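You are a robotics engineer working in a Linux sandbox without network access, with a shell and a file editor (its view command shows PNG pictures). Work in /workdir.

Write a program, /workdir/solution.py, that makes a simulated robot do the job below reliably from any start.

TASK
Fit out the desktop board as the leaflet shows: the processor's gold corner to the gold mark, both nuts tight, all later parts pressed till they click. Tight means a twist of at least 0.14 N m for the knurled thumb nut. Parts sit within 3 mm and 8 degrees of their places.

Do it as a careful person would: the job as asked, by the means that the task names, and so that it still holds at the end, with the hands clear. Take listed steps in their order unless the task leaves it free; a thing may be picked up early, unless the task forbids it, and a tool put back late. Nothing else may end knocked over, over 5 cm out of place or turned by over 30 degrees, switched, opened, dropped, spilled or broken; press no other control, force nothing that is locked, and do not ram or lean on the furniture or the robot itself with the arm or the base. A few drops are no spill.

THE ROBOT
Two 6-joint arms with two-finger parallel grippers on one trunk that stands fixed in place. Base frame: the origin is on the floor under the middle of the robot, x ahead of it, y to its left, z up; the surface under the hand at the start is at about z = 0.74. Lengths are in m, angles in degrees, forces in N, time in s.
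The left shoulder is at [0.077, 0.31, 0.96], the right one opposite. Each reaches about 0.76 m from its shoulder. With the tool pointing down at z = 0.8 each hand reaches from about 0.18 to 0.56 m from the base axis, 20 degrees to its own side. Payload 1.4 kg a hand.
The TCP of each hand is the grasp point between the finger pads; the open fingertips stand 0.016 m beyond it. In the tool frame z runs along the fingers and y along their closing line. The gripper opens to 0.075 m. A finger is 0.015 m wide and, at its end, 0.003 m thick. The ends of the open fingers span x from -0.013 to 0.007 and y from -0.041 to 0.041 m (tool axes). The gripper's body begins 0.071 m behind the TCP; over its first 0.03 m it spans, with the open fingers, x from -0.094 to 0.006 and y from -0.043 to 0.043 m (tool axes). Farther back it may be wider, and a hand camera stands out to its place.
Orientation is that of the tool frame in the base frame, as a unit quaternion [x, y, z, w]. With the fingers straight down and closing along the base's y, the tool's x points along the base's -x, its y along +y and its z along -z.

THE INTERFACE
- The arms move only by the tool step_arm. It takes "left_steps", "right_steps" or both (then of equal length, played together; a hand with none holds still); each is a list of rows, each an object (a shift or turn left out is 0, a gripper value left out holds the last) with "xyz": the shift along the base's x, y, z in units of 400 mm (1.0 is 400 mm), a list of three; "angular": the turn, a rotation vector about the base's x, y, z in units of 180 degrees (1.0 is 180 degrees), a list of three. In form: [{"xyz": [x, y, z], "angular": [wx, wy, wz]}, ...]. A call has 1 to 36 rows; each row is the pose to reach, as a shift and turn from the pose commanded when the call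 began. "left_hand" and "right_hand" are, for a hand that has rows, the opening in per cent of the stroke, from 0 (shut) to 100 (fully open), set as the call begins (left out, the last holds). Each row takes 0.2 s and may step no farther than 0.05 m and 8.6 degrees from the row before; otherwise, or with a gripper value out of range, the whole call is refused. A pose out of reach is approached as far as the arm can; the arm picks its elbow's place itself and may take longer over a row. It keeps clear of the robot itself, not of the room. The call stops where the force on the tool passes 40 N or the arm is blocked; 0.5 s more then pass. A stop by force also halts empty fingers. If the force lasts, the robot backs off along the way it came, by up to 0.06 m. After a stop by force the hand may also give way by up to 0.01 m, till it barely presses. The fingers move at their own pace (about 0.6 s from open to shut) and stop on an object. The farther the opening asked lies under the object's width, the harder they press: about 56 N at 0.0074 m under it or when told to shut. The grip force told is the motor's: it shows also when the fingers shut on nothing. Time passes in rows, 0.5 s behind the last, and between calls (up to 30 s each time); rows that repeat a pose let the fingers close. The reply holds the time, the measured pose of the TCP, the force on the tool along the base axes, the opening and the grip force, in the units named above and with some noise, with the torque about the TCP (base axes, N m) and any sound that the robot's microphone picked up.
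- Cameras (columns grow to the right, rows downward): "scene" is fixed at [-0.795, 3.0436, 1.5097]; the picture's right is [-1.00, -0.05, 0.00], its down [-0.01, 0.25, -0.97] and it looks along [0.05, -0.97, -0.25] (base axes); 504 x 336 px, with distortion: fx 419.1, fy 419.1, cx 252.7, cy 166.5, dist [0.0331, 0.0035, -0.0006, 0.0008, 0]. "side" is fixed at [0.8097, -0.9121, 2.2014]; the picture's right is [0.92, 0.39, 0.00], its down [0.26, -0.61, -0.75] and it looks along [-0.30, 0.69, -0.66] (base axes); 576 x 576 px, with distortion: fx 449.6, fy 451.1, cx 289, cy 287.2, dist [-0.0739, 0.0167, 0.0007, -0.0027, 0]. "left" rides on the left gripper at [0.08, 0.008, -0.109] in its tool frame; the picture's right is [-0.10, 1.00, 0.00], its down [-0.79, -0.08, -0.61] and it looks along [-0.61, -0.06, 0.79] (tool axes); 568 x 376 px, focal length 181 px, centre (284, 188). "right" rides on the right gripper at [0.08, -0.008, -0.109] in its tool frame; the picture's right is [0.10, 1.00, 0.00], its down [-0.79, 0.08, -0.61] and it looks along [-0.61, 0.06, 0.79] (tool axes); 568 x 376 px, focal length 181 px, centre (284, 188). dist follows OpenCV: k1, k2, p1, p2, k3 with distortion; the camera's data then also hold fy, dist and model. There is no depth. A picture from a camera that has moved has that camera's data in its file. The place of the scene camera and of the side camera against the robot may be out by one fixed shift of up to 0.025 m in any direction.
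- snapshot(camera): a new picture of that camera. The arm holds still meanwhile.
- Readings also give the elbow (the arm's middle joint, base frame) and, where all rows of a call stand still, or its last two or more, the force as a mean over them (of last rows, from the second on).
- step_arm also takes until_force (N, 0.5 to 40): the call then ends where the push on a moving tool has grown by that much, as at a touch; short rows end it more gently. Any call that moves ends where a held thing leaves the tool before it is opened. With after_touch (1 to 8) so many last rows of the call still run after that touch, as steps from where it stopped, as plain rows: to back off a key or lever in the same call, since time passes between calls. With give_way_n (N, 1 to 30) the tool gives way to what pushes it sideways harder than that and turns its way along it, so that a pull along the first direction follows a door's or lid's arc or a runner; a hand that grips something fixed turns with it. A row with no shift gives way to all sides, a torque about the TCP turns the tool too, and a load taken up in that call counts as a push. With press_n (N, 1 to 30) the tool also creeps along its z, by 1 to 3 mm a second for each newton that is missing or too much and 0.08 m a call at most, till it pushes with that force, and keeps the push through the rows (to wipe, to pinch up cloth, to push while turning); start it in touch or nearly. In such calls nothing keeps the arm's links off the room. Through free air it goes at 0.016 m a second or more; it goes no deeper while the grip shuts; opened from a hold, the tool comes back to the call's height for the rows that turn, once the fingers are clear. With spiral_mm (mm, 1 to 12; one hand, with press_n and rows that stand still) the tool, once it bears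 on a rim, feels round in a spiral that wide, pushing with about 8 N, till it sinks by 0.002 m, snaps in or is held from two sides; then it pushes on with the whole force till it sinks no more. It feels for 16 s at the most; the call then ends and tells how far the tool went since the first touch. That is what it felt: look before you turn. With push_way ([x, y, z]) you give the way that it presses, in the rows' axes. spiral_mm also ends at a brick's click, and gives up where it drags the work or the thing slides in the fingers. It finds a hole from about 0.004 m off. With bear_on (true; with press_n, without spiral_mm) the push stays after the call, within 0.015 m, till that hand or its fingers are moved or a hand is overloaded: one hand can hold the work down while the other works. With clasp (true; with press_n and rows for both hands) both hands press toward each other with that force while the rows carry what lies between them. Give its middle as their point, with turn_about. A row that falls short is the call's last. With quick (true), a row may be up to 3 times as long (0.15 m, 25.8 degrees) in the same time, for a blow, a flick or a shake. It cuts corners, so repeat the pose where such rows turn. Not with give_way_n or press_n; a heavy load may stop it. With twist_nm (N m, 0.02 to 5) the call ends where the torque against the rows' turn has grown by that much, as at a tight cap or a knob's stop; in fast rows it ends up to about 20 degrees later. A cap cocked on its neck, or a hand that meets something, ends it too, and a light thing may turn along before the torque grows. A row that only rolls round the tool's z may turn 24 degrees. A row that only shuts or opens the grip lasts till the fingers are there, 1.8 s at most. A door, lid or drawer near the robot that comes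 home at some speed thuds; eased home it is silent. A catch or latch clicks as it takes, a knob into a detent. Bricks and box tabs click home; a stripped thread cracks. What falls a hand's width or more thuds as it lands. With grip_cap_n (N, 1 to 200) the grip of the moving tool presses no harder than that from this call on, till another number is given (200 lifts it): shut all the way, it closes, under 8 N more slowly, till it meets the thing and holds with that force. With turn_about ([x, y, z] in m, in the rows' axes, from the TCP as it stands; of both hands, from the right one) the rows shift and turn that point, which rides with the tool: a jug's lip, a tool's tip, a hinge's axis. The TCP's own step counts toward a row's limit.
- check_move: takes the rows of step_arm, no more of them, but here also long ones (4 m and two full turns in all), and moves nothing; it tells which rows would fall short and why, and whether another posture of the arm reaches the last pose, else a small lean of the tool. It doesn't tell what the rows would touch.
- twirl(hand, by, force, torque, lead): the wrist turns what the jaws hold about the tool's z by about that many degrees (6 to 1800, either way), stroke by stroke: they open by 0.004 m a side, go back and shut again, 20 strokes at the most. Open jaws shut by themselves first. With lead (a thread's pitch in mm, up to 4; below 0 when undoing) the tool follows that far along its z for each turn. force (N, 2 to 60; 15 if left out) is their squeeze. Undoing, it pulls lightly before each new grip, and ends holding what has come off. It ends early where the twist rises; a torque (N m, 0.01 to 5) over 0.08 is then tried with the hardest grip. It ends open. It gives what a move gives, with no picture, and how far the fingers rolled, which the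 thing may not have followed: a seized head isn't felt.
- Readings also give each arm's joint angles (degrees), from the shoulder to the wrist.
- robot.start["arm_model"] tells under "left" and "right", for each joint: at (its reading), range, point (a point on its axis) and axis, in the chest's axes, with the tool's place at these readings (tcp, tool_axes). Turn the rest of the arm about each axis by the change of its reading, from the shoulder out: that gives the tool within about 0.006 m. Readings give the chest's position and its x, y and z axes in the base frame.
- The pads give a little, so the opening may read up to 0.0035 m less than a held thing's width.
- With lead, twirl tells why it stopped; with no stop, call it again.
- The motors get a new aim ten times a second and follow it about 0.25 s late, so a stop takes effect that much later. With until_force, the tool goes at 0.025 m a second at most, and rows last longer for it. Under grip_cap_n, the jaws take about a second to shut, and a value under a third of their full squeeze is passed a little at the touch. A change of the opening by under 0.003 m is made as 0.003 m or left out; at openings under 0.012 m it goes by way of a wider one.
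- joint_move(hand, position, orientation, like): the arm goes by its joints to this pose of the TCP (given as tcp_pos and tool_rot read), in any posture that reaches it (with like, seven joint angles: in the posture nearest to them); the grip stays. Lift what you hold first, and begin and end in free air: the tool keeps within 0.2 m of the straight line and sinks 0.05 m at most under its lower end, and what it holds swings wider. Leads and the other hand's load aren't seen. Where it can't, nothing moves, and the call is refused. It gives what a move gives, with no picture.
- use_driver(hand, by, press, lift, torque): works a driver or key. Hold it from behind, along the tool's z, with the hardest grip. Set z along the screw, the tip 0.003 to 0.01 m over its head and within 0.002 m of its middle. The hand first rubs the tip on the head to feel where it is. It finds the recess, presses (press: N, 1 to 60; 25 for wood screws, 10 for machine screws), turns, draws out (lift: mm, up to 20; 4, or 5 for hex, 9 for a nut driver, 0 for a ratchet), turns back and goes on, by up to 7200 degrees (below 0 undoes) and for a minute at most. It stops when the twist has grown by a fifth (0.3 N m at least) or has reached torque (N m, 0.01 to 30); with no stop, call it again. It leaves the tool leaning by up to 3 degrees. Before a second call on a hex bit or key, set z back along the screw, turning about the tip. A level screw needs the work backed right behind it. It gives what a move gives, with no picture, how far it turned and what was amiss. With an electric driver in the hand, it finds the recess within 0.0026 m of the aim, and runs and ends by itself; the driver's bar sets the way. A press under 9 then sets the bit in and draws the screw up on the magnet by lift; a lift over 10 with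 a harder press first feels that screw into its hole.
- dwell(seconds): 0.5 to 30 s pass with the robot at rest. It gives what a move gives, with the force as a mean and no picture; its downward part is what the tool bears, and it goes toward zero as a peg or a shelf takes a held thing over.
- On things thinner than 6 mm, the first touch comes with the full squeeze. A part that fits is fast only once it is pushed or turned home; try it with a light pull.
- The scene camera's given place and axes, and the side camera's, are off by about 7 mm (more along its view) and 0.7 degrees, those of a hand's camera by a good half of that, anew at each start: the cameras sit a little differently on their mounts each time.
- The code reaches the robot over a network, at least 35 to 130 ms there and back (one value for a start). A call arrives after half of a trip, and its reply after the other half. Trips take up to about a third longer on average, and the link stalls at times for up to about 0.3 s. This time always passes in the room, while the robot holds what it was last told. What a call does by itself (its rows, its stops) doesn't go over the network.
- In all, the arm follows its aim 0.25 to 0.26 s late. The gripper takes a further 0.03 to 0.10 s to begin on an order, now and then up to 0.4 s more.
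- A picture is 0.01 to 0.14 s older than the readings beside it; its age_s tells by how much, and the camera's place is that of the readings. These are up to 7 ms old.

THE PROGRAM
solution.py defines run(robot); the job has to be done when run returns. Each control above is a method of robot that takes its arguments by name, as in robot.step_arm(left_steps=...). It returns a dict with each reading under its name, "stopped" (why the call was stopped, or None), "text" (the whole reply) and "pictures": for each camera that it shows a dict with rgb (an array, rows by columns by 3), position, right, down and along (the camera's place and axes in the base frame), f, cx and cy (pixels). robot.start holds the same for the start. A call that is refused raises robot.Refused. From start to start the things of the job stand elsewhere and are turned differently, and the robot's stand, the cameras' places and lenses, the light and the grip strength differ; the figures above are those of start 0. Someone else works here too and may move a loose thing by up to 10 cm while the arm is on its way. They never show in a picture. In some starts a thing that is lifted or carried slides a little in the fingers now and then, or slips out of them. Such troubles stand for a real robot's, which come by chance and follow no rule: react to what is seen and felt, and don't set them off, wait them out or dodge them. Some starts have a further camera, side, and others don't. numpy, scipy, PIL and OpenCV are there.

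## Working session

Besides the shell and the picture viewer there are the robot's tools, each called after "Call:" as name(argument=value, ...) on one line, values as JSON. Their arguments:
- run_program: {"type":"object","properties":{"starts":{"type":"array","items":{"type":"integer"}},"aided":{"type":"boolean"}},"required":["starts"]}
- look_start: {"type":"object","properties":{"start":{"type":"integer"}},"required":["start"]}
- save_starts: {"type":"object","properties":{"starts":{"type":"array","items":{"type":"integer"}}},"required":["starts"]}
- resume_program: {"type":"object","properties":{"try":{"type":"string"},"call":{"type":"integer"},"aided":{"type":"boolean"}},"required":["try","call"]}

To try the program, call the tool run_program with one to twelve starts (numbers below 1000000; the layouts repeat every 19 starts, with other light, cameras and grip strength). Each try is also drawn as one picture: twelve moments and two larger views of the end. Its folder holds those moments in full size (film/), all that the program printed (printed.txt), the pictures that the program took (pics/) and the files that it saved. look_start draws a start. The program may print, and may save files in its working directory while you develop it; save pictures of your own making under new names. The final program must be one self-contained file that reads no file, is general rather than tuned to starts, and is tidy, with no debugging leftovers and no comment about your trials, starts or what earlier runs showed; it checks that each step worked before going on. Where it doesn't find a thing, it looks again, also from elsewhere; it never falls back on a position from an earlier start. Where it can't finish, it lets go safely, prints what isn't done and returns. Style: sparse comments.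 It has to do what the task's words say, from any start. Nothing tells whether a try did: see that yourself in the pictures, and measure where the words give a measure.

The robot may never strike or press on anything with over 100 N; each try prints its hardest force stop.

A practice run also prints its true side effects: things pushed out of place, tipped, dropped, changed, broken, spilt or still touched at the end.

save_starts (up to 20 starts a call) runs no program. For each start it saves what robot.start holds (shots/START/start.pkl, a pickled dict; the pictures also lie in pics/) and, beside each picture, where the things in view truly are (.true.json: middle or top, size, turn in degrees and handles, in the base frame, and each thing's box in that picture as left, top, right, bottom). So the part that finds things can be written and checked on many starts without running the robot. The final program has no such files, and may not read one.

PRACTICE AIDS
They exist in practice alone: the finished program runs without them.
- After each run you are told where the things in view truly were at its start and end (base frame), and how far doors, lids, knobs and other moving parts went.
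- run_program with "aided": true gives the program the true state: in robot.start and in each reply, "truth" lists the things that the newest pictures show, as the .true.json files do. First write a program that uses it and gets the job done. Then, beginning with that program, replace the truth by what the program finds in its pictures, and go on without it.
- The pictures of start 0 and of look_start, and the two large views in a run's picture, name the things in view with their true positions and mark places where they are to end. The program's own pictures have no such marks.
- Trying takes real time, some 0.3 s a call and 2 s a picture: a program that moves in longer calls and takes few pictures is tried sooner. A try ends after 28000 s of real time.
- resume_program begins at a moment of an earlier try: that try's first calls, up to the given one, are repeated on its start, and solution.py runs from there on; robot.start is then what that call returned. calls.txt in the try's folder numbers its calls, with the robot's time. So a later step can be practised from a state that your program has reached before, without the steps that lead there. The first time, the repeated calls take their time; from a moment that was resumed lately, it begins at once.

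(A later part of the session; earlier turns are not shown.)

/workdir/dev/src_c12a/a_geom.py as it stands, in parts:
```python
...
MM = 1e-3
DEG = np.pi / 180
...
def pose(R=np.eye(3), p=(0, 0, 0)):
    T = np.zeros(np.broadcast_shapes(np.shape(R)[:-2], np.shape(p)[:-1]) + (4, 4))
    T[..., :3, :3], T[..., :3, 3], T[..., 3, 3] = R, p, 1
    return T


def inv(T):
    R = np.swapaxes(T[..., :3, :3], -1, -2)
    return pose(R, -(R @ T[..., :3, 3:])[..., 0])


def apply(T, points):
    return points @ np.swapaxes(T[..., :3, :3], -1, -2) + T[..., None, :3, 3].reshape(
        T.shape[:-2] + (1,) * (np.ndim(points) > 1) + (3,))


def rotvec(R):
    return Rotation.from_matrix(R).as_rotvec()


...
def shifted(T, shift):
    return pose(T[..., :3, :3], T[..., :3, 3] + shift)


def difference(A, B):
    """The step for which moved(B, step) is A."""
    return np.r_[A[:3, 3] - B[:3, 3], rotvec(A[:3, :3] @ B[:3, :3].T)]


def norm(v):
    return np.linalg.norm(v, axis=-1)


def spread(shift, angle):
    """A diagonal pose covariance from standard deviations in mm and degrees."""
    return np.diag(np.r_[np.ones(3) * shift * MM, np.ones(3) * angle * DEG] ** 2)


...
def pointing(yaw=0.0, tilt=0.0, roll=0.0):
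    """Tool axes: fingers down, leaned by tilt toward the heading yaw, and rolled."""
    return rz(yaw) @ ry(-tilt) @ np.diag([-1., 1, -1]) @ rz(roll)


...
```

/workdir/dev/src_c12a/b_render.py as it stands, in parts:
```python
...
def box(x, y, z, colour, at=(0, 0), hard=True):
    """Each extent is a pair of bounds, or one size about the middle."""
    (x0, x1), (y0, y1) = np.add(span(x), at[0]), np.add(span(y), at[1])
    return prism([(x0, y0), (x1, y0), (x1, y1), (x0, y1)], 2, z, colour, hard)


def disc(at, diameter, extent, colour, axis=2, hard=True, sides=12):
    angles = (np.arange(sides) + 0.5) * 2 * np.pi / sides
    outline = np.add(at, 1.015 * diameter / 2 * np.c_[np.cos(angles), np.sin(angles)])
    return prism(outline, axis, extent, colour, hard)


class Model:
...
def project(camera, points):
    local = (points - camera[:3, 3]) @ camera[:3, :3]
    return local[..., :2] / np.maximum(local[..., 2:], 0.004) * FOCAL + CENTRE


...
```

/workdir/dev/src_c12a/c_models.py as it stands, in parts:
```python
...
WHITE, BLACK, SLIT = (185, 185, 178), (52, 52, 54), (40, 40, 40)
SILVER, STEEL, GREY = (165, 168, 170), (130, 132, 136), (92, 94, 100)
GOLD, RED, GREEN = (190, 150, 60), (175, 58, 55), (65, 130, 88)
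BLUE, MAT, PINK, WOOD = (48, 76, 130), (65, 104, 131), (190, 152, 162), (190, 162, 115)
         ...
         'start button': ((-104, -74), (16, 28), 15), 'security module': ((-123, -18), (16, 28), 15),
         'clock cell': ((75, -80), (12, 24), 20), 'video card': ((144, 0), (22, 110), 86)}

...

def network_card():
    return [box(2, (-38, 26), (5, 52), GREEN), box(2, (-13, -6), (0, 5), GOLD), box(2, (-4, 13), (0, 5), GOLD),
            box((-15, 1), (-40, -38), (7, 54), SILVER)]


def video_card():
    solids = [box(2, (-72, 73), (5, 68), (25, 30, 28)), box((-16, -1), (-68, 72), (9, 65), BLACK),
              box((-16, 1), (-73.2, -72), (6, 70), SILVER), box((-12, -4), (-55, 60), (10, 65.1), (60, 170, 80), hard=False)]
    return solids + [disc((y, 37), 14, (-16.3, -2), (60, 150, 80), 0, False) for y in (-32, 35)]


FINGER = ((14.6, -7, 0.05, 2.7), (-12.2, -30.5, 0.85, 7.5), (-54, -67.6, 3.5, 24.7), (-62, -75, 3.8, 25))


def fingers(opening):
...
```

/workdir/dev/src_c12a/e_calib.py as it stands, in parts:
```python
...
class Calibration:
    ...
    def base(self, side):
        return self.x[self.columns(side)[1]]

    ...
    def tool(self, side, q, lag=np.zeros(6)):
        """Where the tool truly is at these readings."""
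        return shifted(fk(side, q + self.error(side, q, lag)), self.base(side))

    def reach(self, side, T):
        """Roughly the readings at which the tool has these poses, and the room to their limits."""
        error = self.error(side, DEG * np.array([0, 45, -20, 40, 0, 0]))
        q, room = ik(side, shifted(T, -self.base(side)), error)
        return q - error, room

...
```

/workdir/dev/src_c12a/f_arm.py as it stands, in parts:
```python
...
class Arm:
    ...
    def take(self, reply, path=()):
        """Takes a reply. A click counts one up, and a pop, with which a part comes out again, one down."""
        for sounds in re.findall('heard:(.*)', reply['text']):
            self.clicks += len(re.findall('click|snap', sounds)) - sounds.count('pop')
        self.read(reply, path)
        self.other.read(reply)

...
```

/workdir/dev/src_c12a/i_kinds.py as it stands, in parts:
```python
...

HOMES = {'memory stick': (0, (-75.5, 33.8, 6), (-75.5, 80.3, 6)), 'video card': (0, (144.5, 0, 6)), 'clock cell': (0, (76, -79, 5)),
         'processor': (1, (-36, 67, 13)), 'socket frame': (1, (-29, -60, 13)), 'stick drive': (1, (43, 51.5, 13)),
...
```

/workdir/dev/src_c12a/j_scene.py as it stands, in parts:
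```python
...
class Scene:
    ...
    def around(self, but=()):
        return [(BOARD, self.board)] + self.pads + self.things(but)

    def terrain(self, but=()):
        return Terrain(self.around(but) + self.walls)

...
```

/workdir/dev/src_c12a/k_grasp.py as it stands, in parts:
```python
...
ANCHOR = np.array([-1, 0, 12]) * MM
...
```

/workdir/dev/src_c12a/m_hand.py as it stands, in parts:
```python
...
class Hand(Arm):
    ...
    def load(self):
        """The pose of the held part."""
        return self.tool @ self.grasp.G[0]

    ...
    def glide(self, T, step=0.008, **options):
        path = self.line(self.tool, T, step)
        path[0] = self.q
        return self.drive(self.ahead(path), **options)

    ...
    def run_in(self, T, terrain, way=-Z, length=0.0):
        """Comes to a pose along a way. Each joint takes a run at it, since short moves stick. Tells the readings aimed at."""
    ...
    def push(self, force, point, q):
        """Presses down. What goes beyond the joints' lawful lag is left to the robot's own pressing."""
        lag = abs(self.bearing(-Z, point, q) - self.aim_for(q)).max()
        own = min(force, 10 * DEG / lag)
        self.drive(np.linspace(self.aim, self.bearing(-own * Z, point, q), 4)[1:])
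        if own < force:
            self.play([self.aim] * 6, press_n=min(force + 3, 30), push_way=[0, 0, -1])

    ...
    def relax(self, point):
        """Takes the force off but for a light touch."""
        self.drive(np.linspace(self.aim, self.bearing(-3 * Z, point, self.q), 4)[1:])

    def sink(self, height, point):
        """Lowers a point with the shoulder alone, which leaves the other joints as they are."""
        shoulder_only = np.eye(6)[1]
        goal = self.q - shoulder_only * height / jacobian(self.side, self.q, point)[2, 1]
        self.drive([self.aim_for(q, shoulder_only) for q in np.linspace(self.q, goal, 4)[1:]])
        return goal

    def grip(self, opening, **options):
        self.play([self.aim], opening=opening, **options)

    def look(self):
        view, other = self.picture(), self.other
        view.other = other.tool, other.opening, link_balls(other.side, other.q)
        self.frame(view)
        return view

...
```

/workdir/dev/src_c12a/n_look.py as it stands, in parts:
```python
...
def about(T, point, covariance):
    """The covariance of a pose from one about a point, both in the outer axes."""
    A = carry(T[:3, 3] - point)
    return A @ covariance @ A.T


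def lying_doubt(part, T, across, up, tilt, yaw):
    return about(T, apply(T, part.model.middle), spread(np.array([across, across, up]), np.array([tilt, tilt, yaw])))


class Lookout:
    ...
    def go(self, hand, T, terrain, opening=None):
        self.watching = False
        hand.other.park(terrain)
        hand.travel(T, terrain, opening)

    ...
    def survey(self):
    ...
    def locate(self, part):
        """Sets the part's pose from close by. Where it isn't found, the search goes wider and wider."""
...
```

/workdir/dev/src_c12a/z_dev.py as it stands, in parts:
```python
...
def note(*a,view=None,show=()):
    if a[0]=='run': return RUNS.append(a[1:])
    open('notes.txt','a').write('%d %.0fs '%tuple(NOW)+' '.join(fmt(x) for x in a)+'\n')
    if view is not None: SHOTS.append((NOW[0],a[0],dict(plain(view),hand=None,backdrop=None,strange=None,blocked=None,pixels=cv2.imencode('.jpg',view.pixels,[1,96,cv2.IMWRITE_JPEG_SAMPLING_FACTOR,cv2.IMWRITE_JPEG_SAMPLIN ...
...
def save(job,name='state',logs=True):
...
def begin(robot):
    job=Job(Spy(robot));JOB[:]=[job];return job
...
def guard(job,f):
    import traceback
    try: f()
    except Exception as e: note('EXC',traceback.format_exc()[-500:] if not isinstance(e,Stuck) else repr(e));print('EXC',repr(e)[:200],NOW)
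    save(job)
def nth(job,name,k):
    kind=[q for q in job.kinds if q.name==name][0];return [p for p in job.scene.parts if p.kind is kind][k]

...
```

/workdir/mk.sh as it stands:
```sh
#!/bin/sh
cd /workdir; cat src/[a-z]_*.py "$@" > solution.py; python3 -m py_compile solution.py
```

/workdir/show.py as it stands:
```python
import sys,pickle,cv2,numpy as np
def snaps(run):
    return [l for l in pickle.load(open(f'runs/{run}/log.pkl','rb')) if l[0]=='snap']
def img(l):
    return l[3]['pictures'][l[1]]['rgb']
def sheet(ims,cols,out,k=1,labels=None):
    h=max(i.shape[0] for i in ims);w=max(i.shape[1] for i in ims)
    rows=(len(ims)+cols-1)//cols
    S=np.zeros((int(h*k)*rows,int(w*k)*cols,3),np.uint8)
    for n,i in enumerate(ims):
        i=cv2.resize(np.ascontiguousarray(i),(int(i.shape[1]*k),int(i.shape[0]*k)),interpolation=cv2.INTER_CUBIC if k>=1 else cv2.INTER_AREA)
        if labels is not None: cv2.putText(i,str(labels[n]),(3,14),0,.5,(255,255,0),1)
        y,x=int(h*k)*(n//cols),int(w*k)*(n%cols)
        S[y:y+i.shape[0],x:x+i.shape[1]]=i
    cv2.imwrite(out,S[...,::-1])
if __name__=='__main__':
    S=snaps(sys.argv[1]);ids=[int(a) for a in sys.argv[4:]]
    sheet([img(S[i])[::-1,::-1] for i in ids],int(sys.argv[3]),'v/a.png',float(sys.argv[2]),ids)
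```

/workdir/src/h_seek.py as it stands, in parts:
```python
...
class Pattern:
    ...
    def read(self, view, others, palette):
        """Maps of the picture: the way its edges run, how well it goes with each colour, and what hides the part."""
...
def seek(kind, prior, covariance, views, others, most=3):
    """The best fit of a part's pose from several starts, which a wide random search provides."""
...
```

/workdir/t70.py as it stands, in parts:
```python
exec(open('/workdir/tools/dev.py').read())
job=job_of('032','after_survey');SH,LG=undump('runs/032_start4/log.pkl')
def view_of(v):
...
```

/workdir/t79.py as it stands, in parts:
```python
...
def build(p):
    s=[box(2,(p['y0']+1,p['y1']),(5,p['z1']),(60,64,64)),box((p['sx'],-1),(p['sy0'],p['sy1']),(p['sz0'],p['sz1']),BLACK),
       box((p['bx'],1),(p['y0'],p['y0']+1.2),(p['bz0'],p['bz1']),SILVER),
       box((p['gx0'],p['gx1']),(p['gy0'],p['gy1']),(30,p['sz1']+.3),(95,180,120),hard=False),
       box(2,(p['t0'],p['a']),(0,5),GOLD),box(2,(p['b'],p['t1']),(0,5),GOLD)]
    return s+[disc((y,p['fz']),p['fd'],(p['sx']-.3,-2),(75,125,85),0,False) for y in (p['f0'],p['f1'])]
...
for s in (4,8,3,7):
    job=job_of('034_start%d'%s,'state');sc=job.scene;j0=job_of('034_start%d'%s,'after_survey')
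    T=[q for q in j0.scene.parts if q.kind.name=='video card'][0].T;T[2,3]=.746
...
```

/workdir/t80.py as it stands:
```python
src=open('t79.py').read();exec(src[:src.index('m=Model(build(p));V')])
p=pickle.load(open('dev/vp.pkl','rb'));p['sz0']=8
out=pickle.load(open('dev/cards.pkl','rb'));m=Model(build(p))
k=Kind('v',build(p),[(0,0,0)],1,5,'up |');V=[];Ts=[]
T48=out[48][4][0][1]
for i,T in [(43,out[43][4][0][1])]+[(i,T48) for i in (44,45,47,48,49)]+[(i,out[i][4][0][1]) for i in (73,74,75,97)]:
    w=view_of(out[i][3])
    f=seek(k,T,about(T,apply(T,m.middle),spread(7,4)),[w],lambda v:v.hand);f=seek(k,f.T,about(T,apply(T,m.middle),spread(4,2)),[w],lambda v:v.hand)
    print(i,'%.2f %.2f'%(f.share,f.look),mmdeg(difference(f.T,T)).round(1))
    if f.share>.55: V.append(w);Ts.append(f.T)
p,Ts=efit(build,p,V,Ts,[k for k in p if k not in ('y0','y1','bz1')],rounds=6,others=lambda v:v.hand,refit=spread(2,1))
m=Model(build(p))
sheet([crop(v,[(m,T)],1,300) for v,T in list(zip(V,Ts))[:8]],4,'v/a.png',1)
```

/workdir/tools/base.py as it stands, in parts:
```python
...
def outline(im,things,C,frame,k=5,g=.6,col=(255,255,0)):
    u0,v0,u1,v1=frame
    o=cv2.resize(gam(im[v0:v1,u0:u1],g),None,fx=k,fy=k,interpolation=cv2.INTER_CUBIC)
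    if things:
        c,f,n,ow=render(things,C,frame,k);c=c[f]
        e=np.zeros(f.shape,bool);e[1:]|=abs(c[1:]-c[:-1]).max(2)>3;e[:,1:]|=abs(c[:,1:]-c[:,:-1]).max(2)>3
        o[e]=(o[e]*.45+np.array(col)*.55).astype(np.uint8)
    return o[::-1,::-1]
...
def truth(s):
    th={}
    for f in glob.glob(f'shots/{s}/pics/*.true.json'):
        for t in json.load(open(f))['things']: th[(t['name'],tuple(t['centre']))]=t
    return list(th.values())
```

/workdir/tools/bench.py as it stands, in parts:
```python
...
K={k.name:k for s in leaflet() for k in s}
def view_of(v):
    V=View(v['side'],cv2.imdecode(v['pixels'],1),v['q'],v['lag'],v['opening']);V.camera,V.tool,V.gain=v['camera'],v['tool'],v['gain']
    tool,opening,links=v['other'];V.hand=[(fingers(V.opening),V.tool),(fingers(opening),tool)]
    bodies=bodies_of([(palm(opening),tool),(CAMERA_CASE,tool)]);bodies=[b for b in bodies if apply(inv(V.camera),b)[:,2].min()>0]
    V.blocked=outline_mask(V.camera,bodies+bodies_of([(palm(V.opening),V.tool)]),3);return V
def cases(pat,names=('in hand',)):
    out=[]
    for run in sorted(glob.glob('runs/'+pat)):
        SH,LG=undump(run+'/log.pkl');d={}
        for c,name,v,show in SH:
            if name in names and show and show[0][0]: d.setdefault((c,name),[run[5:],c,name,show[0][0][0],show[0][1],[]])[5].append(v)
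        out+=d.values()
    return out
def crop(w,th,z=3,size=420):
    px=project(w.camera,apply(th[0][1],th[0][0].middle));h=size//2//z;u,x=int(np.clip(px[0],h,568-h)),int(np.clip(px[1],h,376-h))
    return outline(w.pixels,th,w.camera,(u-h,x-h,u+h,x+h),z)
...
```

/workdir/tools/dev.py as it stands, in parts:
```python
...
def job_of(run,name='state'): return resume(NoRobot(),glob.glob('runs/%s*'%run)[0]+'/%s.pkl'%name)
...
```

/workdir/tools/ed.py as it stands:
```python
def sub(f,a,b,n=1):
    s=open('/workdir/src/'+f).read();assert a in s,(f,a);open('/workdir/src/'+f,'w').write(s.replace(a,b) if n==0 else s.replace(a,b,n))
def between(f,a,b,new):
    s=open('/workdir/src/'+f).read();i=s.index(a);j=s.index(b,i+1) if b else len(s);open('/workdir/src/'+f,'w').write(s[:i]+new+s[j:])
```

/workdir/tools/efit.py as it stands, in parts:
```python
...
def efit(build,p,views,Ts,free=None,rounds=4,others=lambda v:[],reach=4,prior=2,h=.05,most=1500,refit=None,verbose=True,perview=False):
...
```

View /workdir/v/a.png

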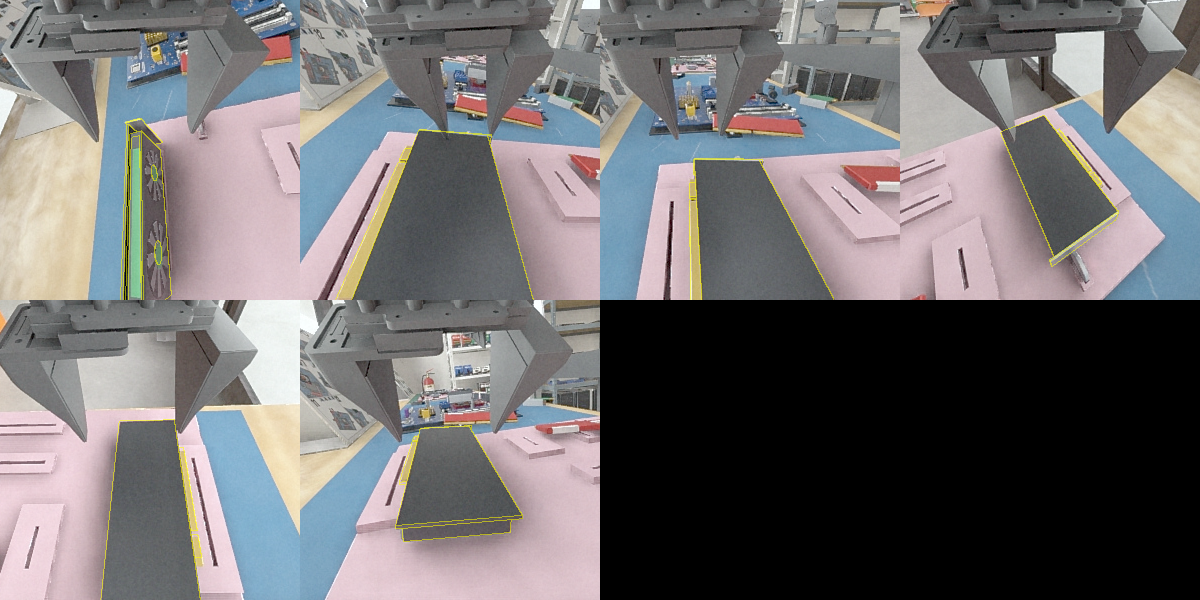

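```bash
cd /workdir; cat > t81.py <<'E'
src=open('t80.py').read();exec(src[:src.index('p,Ts=efit(build,p,V,Ts,[k for k in p if k not in (')].replace("+[(i,out[i][4][0][1]) for i in (73,74,75,97)]",""))
p.update(t0=-45.5,t1=39,a=-33,b=-30.5,bx=-16,z1=66.6,sx=-14.3,sy0=-64)
p,Ts=efit(build,p,V,Ts,['t0','t1','a','b','z1','sy0','sy1','sz0','sz1','sx','bz0'],rounds=7,others=lambda v:v.hand,refit=spread(4,2),prior=5)
m=Model(build(p))
ims=[]
for v,T in list(zip(V,Ts))[2:]:
  for y in (-42,40):
    px=project(v.camera,apply(T,np.array([0,y,3])*MM));h=25;u,x=int(np.clip(px[0],h,568-h)),int(np.clip(px[1],h,376-h));ims.append(outline(v.pixels,[(m,T)],v.camera,(u-h,x-h,u+h,x+h),5))
sheet(ims,4,'v/a.png',1)
job=job_of('032_start4','after_survey');R=job.scene.pads[0][1]
def rack(p):
    return [box(318,212,(0,5),PINK),box((p['x0'],p['x1']),(p['y0'],p['y1']),(5,11),PINK),box((p['s0'],p['s1']),(p['u0'],p['u1']),(5,11.03),SLIT,hard=False)]
q=dict(x0=133,x1=155,y0=-55,y1=55,s0=142.6,s1=145.4,u0=-43,u1=43)
for v,T in zip(V,Ts): v.extra=[(m,T)]
efit(rack,q,V[1:],[R]*5,rounds=6,others=lambda v:v.hand+v.extra,refit=spread(1,.3),prior=5);print(R[:3,3],rotvec(R[:3,:3])/DEG)
E
python3 t81.py
```

```text
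43 0.84 0.83 [ 2.3 17.1 -7.9  2.3  2.3  1.1]
44 0.93 1.21 [ 0.8 -7.9  0.1  2.1  5.6 -0.9]
45 0.88 1.20 [ 1.5 -6.7  4.4 -0.8 -1.3 -0.2]
47 0.82 1.01 [ 0.8 -2.6  4.7 -0.3  0.5  0.1]
48 0.92 1.03 [-0.6 -0.2  1.3 -1.1  0.  -0. ]
49 0.80 0.90 [-1.  -5.6  5.1 -0.5 -1.4 -0.4]
t0=-49.22(±0.3) t1=35.49(±0.3) a=-33.21(±0.3) b=-29.10(±0.4) z1=66.50 sy0=-62.31(±0.4) sy1=66.99(±0.2) sz0=6.16(±0.2) sz1=63.69(±0.2) sx=-15.88(±0.2) bz0=4.33(±0.4) | share 0.90
x0=130.35(±0.2) x1=157.44 y0=-65.62(±0.9) y1=61.58(±0.6) s0=139.87 s1=142.97 u0=-42.96(±1.1) u1=47.48(±0.7) | share 0.44
[0.46 0.26 0.74] [-0.02  0.04 -0.5 ]
```

View /workdir/v/a.png

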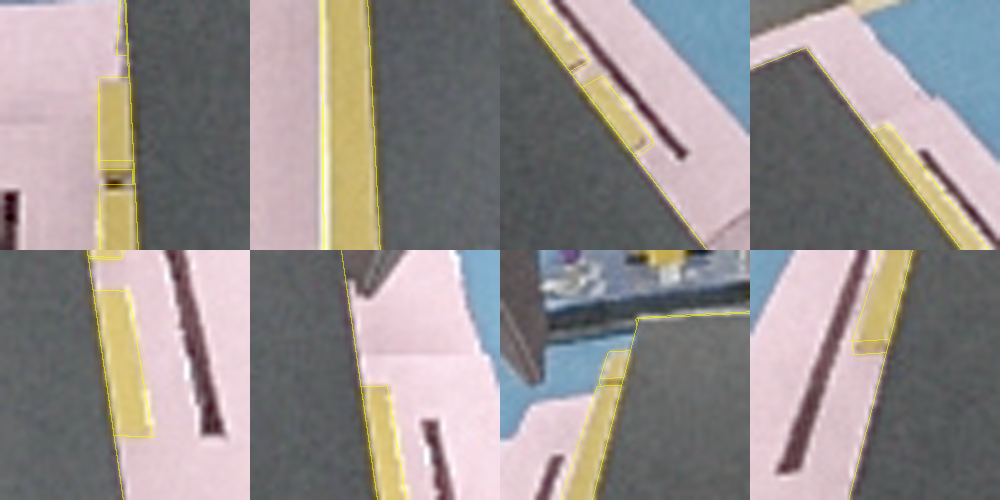

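```bash
cd /workdir; cat > e1.py <<'E'
exec(open('tools/ed.py').read())
between('c_models.py','def network_card():','FINGER = ','''def network_card():
    return [box(2, (-46, 22), (5, 48), GREEN), box(2, (-13, -7.4), (0, 5), GOLD), box(2, (-4.2, 13), (0, 5), GOLD),
            box((-15, 1), (-47, -45.8), (4.5, 54), SILVER), box((-15, -1), (-45.8, -30), (6, 20), SILVER),
            box((-13, -1), (-3, 15), (8, 26), BLACK)]


def video_card():
    solids = [box(2, (-65.5, 80.4), (5, 66.5), (60, 64, 64)), box((-15, -1), (-56, 74.5), (6.5, 63.3), BLACK),
              box((-16, 1), (-66.6, -65.4), (4.5, 70), SILVER), box((-12.3, -3.5), (-49, 68.5), (30, 63.6), (95, 180, 120), hard=False),
              box(2, (-42.4, -26), (0, 5), GOLD), box(2, (-22.5, 42.4), (0, 5), GOLD)]
    return solids + [disc((y, 34), 16, (-15.3, -2), (75, 125, 85), 0, False) for y in (-22.5, 43.5)]


''')
sub('c_models.py',"'video card': ((144, 0), (22, 110), 86)","'video card': ((144, -6.5), (24, 116), 86)")
sub('i_kinds.py',"(144.5, 0, 6)","(144.5, -6.5, 6)")
E
python3 e1.py; grep -n "def between" -A6 tools/ed.py; grep -c "FINGER = " src/c_models.py
cat > t82.py <<'E'
exec(open('/workdir/tools/bench.py').read())
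k=K['long heat sink'];m=k.model;ims=[];lab=[];last=[]
cs=[c for c in cases('034*',('in hand','again')) if c[3]==k.name]
for i,(run,c,name,kn,T,vs) in enumerate(cs):
  for v in vs:
    eye=apply(inv(T),v['camera'][:3,3])-m.middle;d=abs(eye/norm(eye))
    if any(d@e>.97 for e in last): continue
    last.append(d);w=view_of(v);f=seek(k,T,about(T,apply(T,m.middle),spread(4,3)),[w],lambda v:v.hand)
    ims+=[crop(w,[(m,f.T)],3,300),crop(w,[(Model([box(.1,.1,(12,12.1),RED)]),f.T)],3,300)];lab+=['%d %.2f %.2f'%(i,f.share,f.look),'']
sheet(ims[:12],4,'v/a.png',1,lab)
print([t['size'] for t in truth(4) if 'long' in t['name'] or 'sink' in t['name']])
E
python3 t82.py
```

```text
3:def between(f,a,b,new):
4-    s=open('/workdir/src/'+f).read();i=s.index(a);j=s.index(b,i+1) if b else len(s);open('/workdir/src/'+f,'w').write(s[:i]+new+s[j:])
1
[[0.08, 0.022, 0.011], [0.056, 0.014, 0.024], [0.056, 0.014, 0.024], [0.036, 0.036, 0.015]]
```

View /workdir/v/a.png

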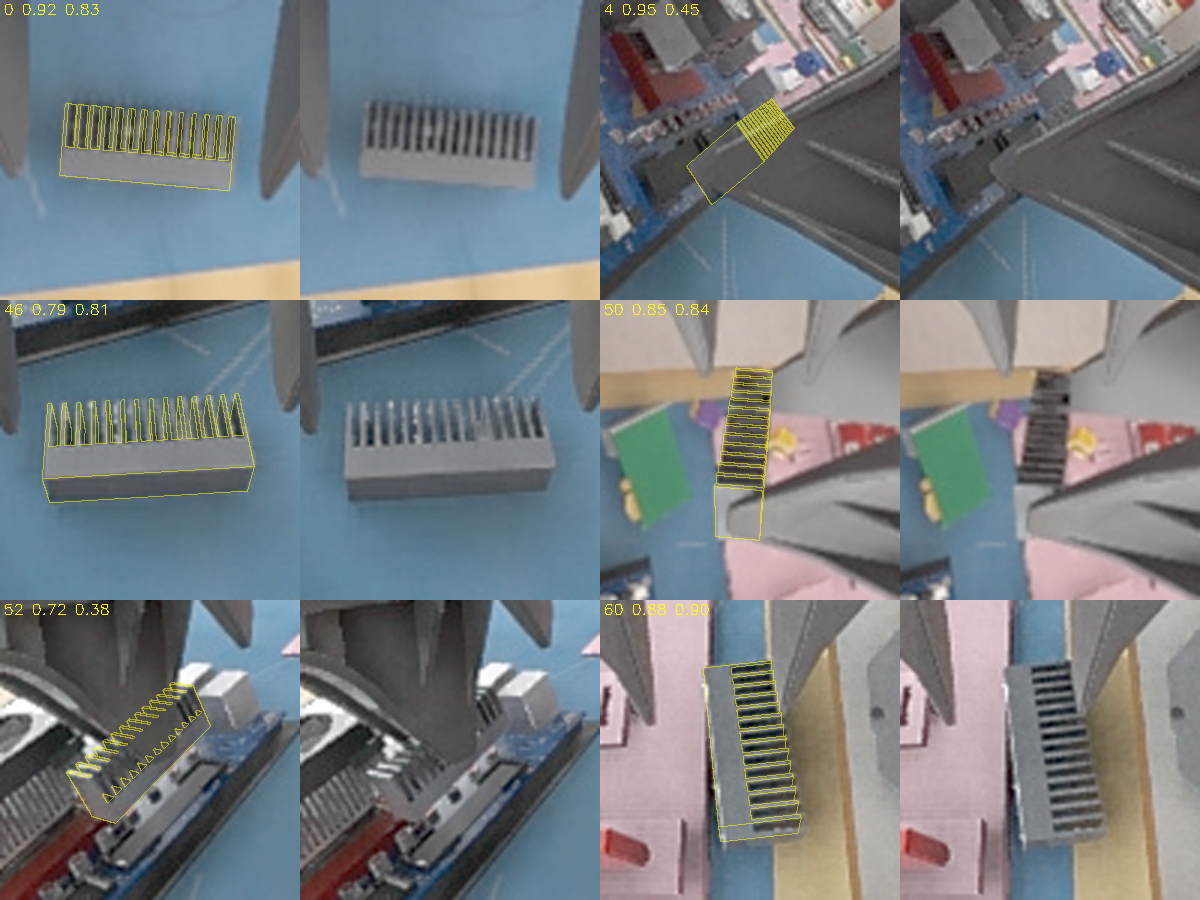

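```bash
cd /workdir; cat > x10.py <<'E'
def trial(job,part,Tp,opening,depth,name,back=True):
    hand=job.hands['left'];scene=job.scene;terrain=scene.terrain();kind=part.kind
    T=part.T@Tp;note('TRIAL',name,T,job.cal.reach('left',T)[1]/DEG)
    if job.cal.reach('left',T)[1]<DEG: return
    way=T[:3,2]
    job.go(hand,shifted(T,-way*(depth+.012)),terrain,opening)
    for tries in range(5):
        view=job.look(hand)
        f=seek(kind,part.T,lying_doubt(part,part.T,2,.7,2,1),[view],lambda v:v.hand+scene.around([part]));part.T=f.T
        note('again',f.share,f.look,view=view,show=[(part.model,f.T)])
        T=part.T@Tp;hand.run_in(T,terrain,way,depth);miss=apply(inv(T)@hand.tool,ANCHOR)-ANCHOR;note('arrive',miss)
        if norm(miss)<.0016: break
        hand.glide(shifted(T,-way*(depth+.008)))
    G=inv(hand.tool)@part.T;start=hand.tool;hand.grip(0);note('shut',hand.opening,hand.reply['left_finger_force'],hand.force)
    def see(tag,G):
        view=hand.look();T=view.tool@G
        f=seek(kind,T,about(T,apply(view.tool,ANCHOR),spread(3,7)),[view],lambda v:v.hand);f=seek(kind,f.T,about(T,apply(view.tool,ANCHOR),spread(3,4)),[view],lambda v:v.hand)
        note(tag,f.share,f.look,difference(f.T,T),hand.opening,hand.force,view=view,show=[(part.model,f.T)]);return inv(view.tool)@f.T
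    G1=see('closed',G)
    hand.glide(shifted(hand.tool,.04*Z));G2=see('lifted',G1)
    hand.take(hand.robot.dwell(seconds=15));G3=see('waited',G2)
    if not back: return
    T=part.T@inv(G3);hand.run_in(shifted(T,.008*Z),terrain);p=part.T[:3,3];home=hand.sink(hand.load[2,3]-p[2] if hand.part else .008,p)
    hand.push(6,p,home);hand.relax(p);see('back',G3);hand.grip(opening);hand.glide(shifted(hand.tool,-way*(depth+.012)))
    job.locate(part)
def leaned(th,d,y=10):
    th*=DEG;a=np.array([np.cos(th),0,np.sin(th)]);z=np.array([np.sin(th),0,-np.cos(th)])
    h=(d+16*np.sin(th))/np.cos(th);E=np.array([1,y,66.5]);N=np.array([-15,y,66.5-h]);w=(E-N)@a
    return pose(np.c_[np.cross(a,z),a,z],(N+a*w/2-14.6*z)*MM),w*MM
def body(job):
    job.survey();save(job,'after_survey');part=nth(job,'video card',0);job.locate(part)
    x=part.T[0,3];y=part.T[1,3]
    if y>.23:
        R=pointing(0,38*DEG);Tp=pose(R,np.array([-7,-66,59])*MM-R@ANCHOR);trial(job,part,Tp,.007,.025,'bracket')
        Tp,w=leaned(35,4);trial(job,part,Tp,w+.016,.03,'lean35',False)
    elif y>.19:
        Tp,w=leaned(25,4);trial(job,part,Tp,w+.016,.03,'lean25')
        Tp,w=leaned(40,4);trial(job,part,Tp,w+.016,.03,'lean40',False)
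    else:
        Tp,w=leaned(25,14);trial(job,part,Tp,w+.016,.04,'deep25',False)
def run(robot):
    job=begin(robot);guard(job,lambda:body(job))
E
./mk.sh x10.py; python3 -c "
exec(open('tools/base.py').read());print(pointing(0,38*DEG).round(2))"
```

```text
[[-0.79  0.    0.62]
 [ 0.    1.    0.  ]
 [-0.62  0.   -0.79]]
```

Call:
run_program(starts=[4,3,7])

```text
start 4: the program ran to its end; ended at 174 s after 70 calls; force stops 0; side effects: none; picture: runs/035_start4/film.png
truly, at the start (base frame, m): desktop processor middle [0.328, -0.268, 0.756], turned -91.0 degrees; socket frame middle [0.334, -0.395, 0.757], turned -91.0 degrees; finned cooler middle [0.517, -0.298, 0.757], turned -89.0 degrees; knurled thumb nut middle [0.361, -0.086, 0.752], turned 55.0 degrees; knurled thumb nut middle [0.429, -0.184, 0.752], turned -23.0 degrees; cooler fan middle [0.607, -0.365, 0.747], turned 58.0 degrees; red memory stick middle [0.388, 0.341, 0.763], turned -90.0 degrees; red memory stick middle [0.388, 0.295, 0.763], turned -90.0 degrees; stick drive middle [0.408, -0.284, 0.755], turned -91.0 degrees; drive heat sink middle [0.41, -0.394, 0.758], turned -91.0 degrees; long heat sink middle [0.634, -0.234, 0.747], turned 174.0 degrees; long heat sink middle [0.29, 0.264, 0.75], turned -82.0 degrees; square heat sink middle [0.497, 0.352, 0.752], turned -13.0 degrees; clock cell middle [0.542, 0.179, 0.755], turned -90.0 degrees; twin fan video card middle [0.601, 0.261, 0.781], turned -90.0 degrees; fast network card middle [0.321, 0.142, 0.745], turned -165.0 degrees
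truly, at the end (base frame, m): desktop processor middle [0.328, -0.268, 0.756], turned -91.0 degrees; socket frame middle [0.334, -0.395, 0.757], turned -91.0 degrees; finned cooler middle [0.517, -0.298, 0.757], turned -89.0 degrees; knurled thumb nut middle [0.361, -0.086, 0.752], turned 55.0 degrees; knurled thumb nut middle [0.429, -0.184, 0.752], turned -23.0 degrees; cooler fan middle [0.607, -0.365, 0.747], turned 58.0 degrees; red memory stick middle [0.388, 0.341, 0.763], turned -90.0 degrees; red memory stick middle [0.388, 0.295, 0.763], turned -90.0 degrees; stick drive middle [0.408, -0.284, 0.755], turned -91.0 degrees; drive heat sink middle [0.41, -0.394, 0.758], turned -91.0 degrees; long heat sink middle [0.634, -0.234, 0.747], turned 174.0 degrees; long heat sink middle [0.29, 0.264, 0.75], turned -82.0 degrees; square heat sink middle [0.497, 0.352, 0.752], turned -14.0 degrees; clock cell middle [0.542, 0.179, 0.755], turned -90.0 degrees; twin fan video card middle [0.56, 0.247, 0.756], turned -74.0 degrees; fast network card middle [0.321, 0.142, 0.745], turned -165.0 degrees

start 3: the program ran to its end; ended at 172 s after 68 calls; force stops 0; side effects: none; picture: runs/035_start3/film.png
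truly, at the start (base frame, m): desktop processor middle [0.337, -0.31, 0.756], turned -89.0 degrees; socket frame middle [0.346, -0.437, 0.757], turned -89.0 degrees; finned cooler middle [0.541, -0.313, 0.757], turned -93.0 degrees; knurled thumb nut middle [0.713, -0.474, 0.752], turned -158.0 degrees; knurled thumb nut middle [0.613, -0.233, 0.752], turned 138.0 degrees; cooler fan middle [0.683, -0.307, 0.747], turned -86.0 degrees; red memory stick middle [0.386, 0.301, 0.763], turned -91.0 degrees; red memory stick middle [0.385, 0.255, 0.763], turned -91.0 degrees; stick drive middle [0.417, -0.325, 0.755], turned -89.0 degrees; drive heat sink middle [0.422, -0.435, 0.758], turned -89.0 degrees; long heat sink middle [0.519, -0.443, 0.747], turned 168.0 degrees; long heat sink middle [0.336, -0.034, 0.747], turned 72.0 degrees; twin fan video card middle [0.597, 0.219, 0.781], turned -91.0 degrees; fast network card middle [0.326, 0.056, 0.745], turned -162.0 degrees; wireless module middle [0.462, 0.12, 0.749], turned -34.0 degrees; security module middle [0.296, 0.108, 0.746], turned 150.0 degrees
truly, at the end (base frame, m): desktop processor middle [0.337, -0.31, 0.756], turned -89.0 degrees; socket frame middle [0.346, -0.437, 0.757], turned -89.0 degrees; finned cooler middle [0.541, -0.313, 0.757], turned -93.0 degrees; knurled thumb nut middle [0.713, -0.474, 0.752], turned -158.0 degrees; knurled thumb nut middle [0.613, -0.233, 0.752], turned 138.0 degrees; cooler fan middle [0.683, -0.307, 0.747], turned -86.0 degrees; red memory stick middle [0.386, 0.301, 0.763], turned -91.0 degrees; red memory stick middle [0.386, 0.255, 0.763], turned -91.0 degrees; stick drive middle [0.417, -0.325, 0.755], turned -89.0 degrees; drive heat sink middle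 [0.422, -0.435, 0.758], turned -89.0 degrees; long heat sink middle [0.519, -0.443, 0.747], turned 168.0 degrees; long heat sink middle [0.336, -0.034, 0.747], turned 72.0 degrees; square heat sink middle [0.651, 0.3, 0.747], turned 95.0 degrees; twin fan video card middle [0.552, 0.22, 0.757], turned -92.0 degrees; fast network card middle [0.326, 0.056, 0.745], turned -162.0 degrees; wireless module middle [0.462, 0.12, 0.749], turned -33.0 degrees

start 7: the program ran to its end; ended at 184 s after 66 calls; force stops 0; side effects: desktop graphics is still touched; picture: runs/035_start7/film.png
truly, at the start (base frame, m): desktop processor middle [0.346, -0.358, 0.756], turned -92.0 degrees; socket frame middle [0.348, -0.485, 0.757], turned -92.0 degrees; finned cooler middle [0.516, -0.372, 0.757], turned -85.0 degrees; knurled thumb nut middle [0.292, -0.268, 0.752], turned 49.0 degrees; knurled thumb nut middle [0.558, -0.483, 0.752], turned -72.0 degrees; cooler fan middle [0.721, -0.413, 0.747], turned 39.0 degrees; red memory stick middle [0.383, 0.247, 0.763], turned -88.0 degrees; red memory stick middle [0.385, 0.201, 0.763], turned -88.0 degrees; stick drive middle [0.426, -0.377, 0.755], turned -92.0 degrees; drive heat sink middle [0.424, -0.487, 0.758], turned -92.0 degrees; long heat sink middle [0.59, -0.363, 0.747], turned 108.0 degrees; long heat sink middle [0.33, -0.019, 0.747], turned 40.0 degrees; square heat sink middle [0.518, 0.276, 0.752], turned 29.0 degrees; twin fan video card middle [0.598, 0.175, 0.781], turned -88.0 degrees; fast network card middle [0.448, 0.165, 0.75], turned 8.0 degrees; wireless module middle [0.32, -0.133, 0.744], turned 144.0 degrees
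truly, at the end (base frame, m): desktop processor middle [0.346, -0.358, 0.756], turned -92.0 degrees; socket frame middle [0.348, -0.485, 0.757], turned -92.0 degrees; finned cooler middle [0.516, -0.372, 0.757], turned -85.0 degrees; knurled thumb nut middle [0.292, -0.268, 0.752], turned 49.0 degrees; knurled thumb nut middle [0.558, -0.483, 0.752], turned -72.0 degrees; cooler fan middle [0.721, -0.413, 0.747], turned 39.0 degrees; red memory stick middle [0.384, 0.247, 0.763], turned -88.0 degrees; red memory stick middle [0.386, 0.201, 0.763], turned -88.0 degrees; stick drive middle [0.426, -0.377, 0.755], turned -92.0 degrees; drive heat sink middle [0.424, -0.487, 0.758], turned -92.0 degrees; long heat sink middle [0.59, -0.363, 0.747], turned 108.0 degrees; long heat sink middle [0.33, -0.019, 0.747], turned 40.0 degrees; square heat sink middle [0.519, 0.276, 0.752], turned 29.0 degrees; clock cell middle [0.544, 0.091, 0.755], turned -88.0 degrees; twin fan video card middle [0.594, 0.174, 0.815], turned -88.0 degrees; fast network card middle [0.449, 0.165, 0.75], turned 8.0 degrees
```

```bash
cd /workdir; for s in 4 3 7; do echo S$s; grep -A100 TRIAL runs/035_start$s/notes.txt | grep -v -E "board|saved" | sed -E 's/ z\[[^]]*\] y\[[^]]*\]//g' | cut -c1-150; done; cat tools/shots.py | head -20
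```

```text
S4
37 98s TRIAL bracket at[592 191 814] 38
40 104s again 0.84 0.83
41 108s arrive [-0.6 -0.2 -1. ]mm
42 109s shut 1.0mm 50 [-8.7  1.7  1.9]
43 109s closed 0.82 0.77 [-2.6 -0.6  0.5 -0.5  3.1 -1.2] 1.0mm [-8.7  1.7  1.9]
45 112s lifted 0.85 0.90 [ 4.4  0.2 -0.8  0.2 -3.4  1.7] 1.0mm [ 0.   0.5 -6.2]
47 128s waited 0.83 0.89 [-0.1 -0.2 -0.   0.   0.1  0.2] 1.0mm [ 1.4  0.3 -5.5]
52 136s back 0.77 0.83 [ 0.1  0.7  1.   1.  -0.3  0.4] 1.0mm [-3.2  1.4  4.1]
56 144s examine video card ((0.18 76 1)) at[603 254 745]
59 150s examine video card ((0.20 89 1)) at[607 254 746]
63 159s pad [-0.7  0.1  1.2  0.  -0.  -0.1]
65 163s examine video card ((0.30 130 1)) at[618 256 748]
68 170s examine video card ((0.18 79 1)) at[597 257 747]
68 170s refind at[596 250 761]
70 174s examine video card ((0.82 356 0.74) (0.75 327 0.70) (0.48 209 0.70) (0.39 171 0.70)) at[594 254 766]
70 174s TRIAL lean35 at[526 243 748] -45
S3
37 100s TRIAL lean25 at[593 225 816] 35
39 103s again 0.74 0.85
40 108s arrive [-1.4  0.6 -0.1]mm
41 109s shut 18.5mm 60 [-9.6  0.3  4.3]
42 109s closed 0.60 0.74 [ 4.2 -2.3 -1.6  2.8 -3.   0.5] 18.5mm [-9.6  0.3  4.3]
44 112s lifted 0.62 0.61 [ 0.9 -1.6 -0.8 -1.6 -1.5 -0.5] 15.8mm [-1.   0.8 -5.6]
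46 128s waited 0.70 0.92 [ 16.    8.2  -2.5   6.7 -12.9   1.1] 15.8mm [ 0.9  0.2 -5.3]
51 136s back 0.61 0.90 [ 0.4 -0.3 -2.2  0.7 -0.2  0.5] 15.5mm [-11.4   1.5   0.8]
55 143s examine video card ((0.29 127 1)) at[603 216 745]
57 149s examine video card ((0.14 59 1)) at[598 210 745]
61 157s pad [ 0.5  0.3  2.9  0.  -0.1 -0.1]
63 160s examine video card ((0.25 109 1)) at[614 214 748]
66 168s examine video card ((0.23 100 1)) at[600 217 749]
66 168s refind at[590 214 761]
68 172s examine video card ((0.75 327 0.73) (0.78 338 0.63) (0.65 281 0.67) (0.42 184 0.69)) at[586 212 764]
68 172s TRIAL lean40 at[520 224 749] -50
S7
57 155s TRIAL deep25 at[594 177 808] 27
59 158s again 0.82 0.92
60 163s arrive [ 1.   1.1 -0.3]mm
61 165s shut 18.0mm 55 [-9.   0.2  8. ]
62 165s closed 0.77 0.84 [ 20.4   0.2   7.   -1.5 -20.9  -0.9] 18.0mm [-9.   0.2  8. ]
64 168s lifted 0.70 0.70 [ 10.4  -0.9   4.   -2.6 -10.7   0.6] 15.6mm [ 0.   0.1 -5.8]
66 184s waited 0.76 0.86 [-3.2  3.3 -6.7  3.5  4.6  0.9] 15.6mm [ 2.8 -1.7 -4.4]
# usage: shots.py RUN cols zoom call[r|f]...   draws noted views with their fitted models
import sys
exec(open('/workdir/tools/base.py').read());exec(open('/workdir/src/z_dev.py').read())
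run=glob.glob('runs/%s*'%sys.argv[1])[0];SH,LG=undump(run+'/log.pkl');K={k.name:k for s in leaflet() for k in s}
cols,k=int(sys.argv[2]),float(sys.argv[3]);ims=[];lab=[]
for a in sys.argv[4:]:
    raw=a.endswith('r');full=a.endswith('f');n=int(a.rstrip('rf'))
    for c,name,v,show in SH:
        if c==n:
            th=[(K[m[0]].model if m else BOARD,T) for m,T in show]
            if full or not th: fr=(0,0,568,376);z=1
            else:
                px=project(v['camera'],apply(th[0][1],th[0][0].middle));h=int(210/k);u,w=int(np.clip(px[0],h,568-h)),int(np.clip(px[1],h,376-h));fr=(u-h,w-h,u+h,w+h);z=int(k)
            ims.append(outline(v['pixels'] if v['pixels'].ndim==3 else cv2.imdecode(v['pixels'],1),[] if raw else th[:1],v['camera'],fr,z));lab.append('%d %s'%(c,name))
sheet(ims,cols,'v/a.png',1,lab)
```

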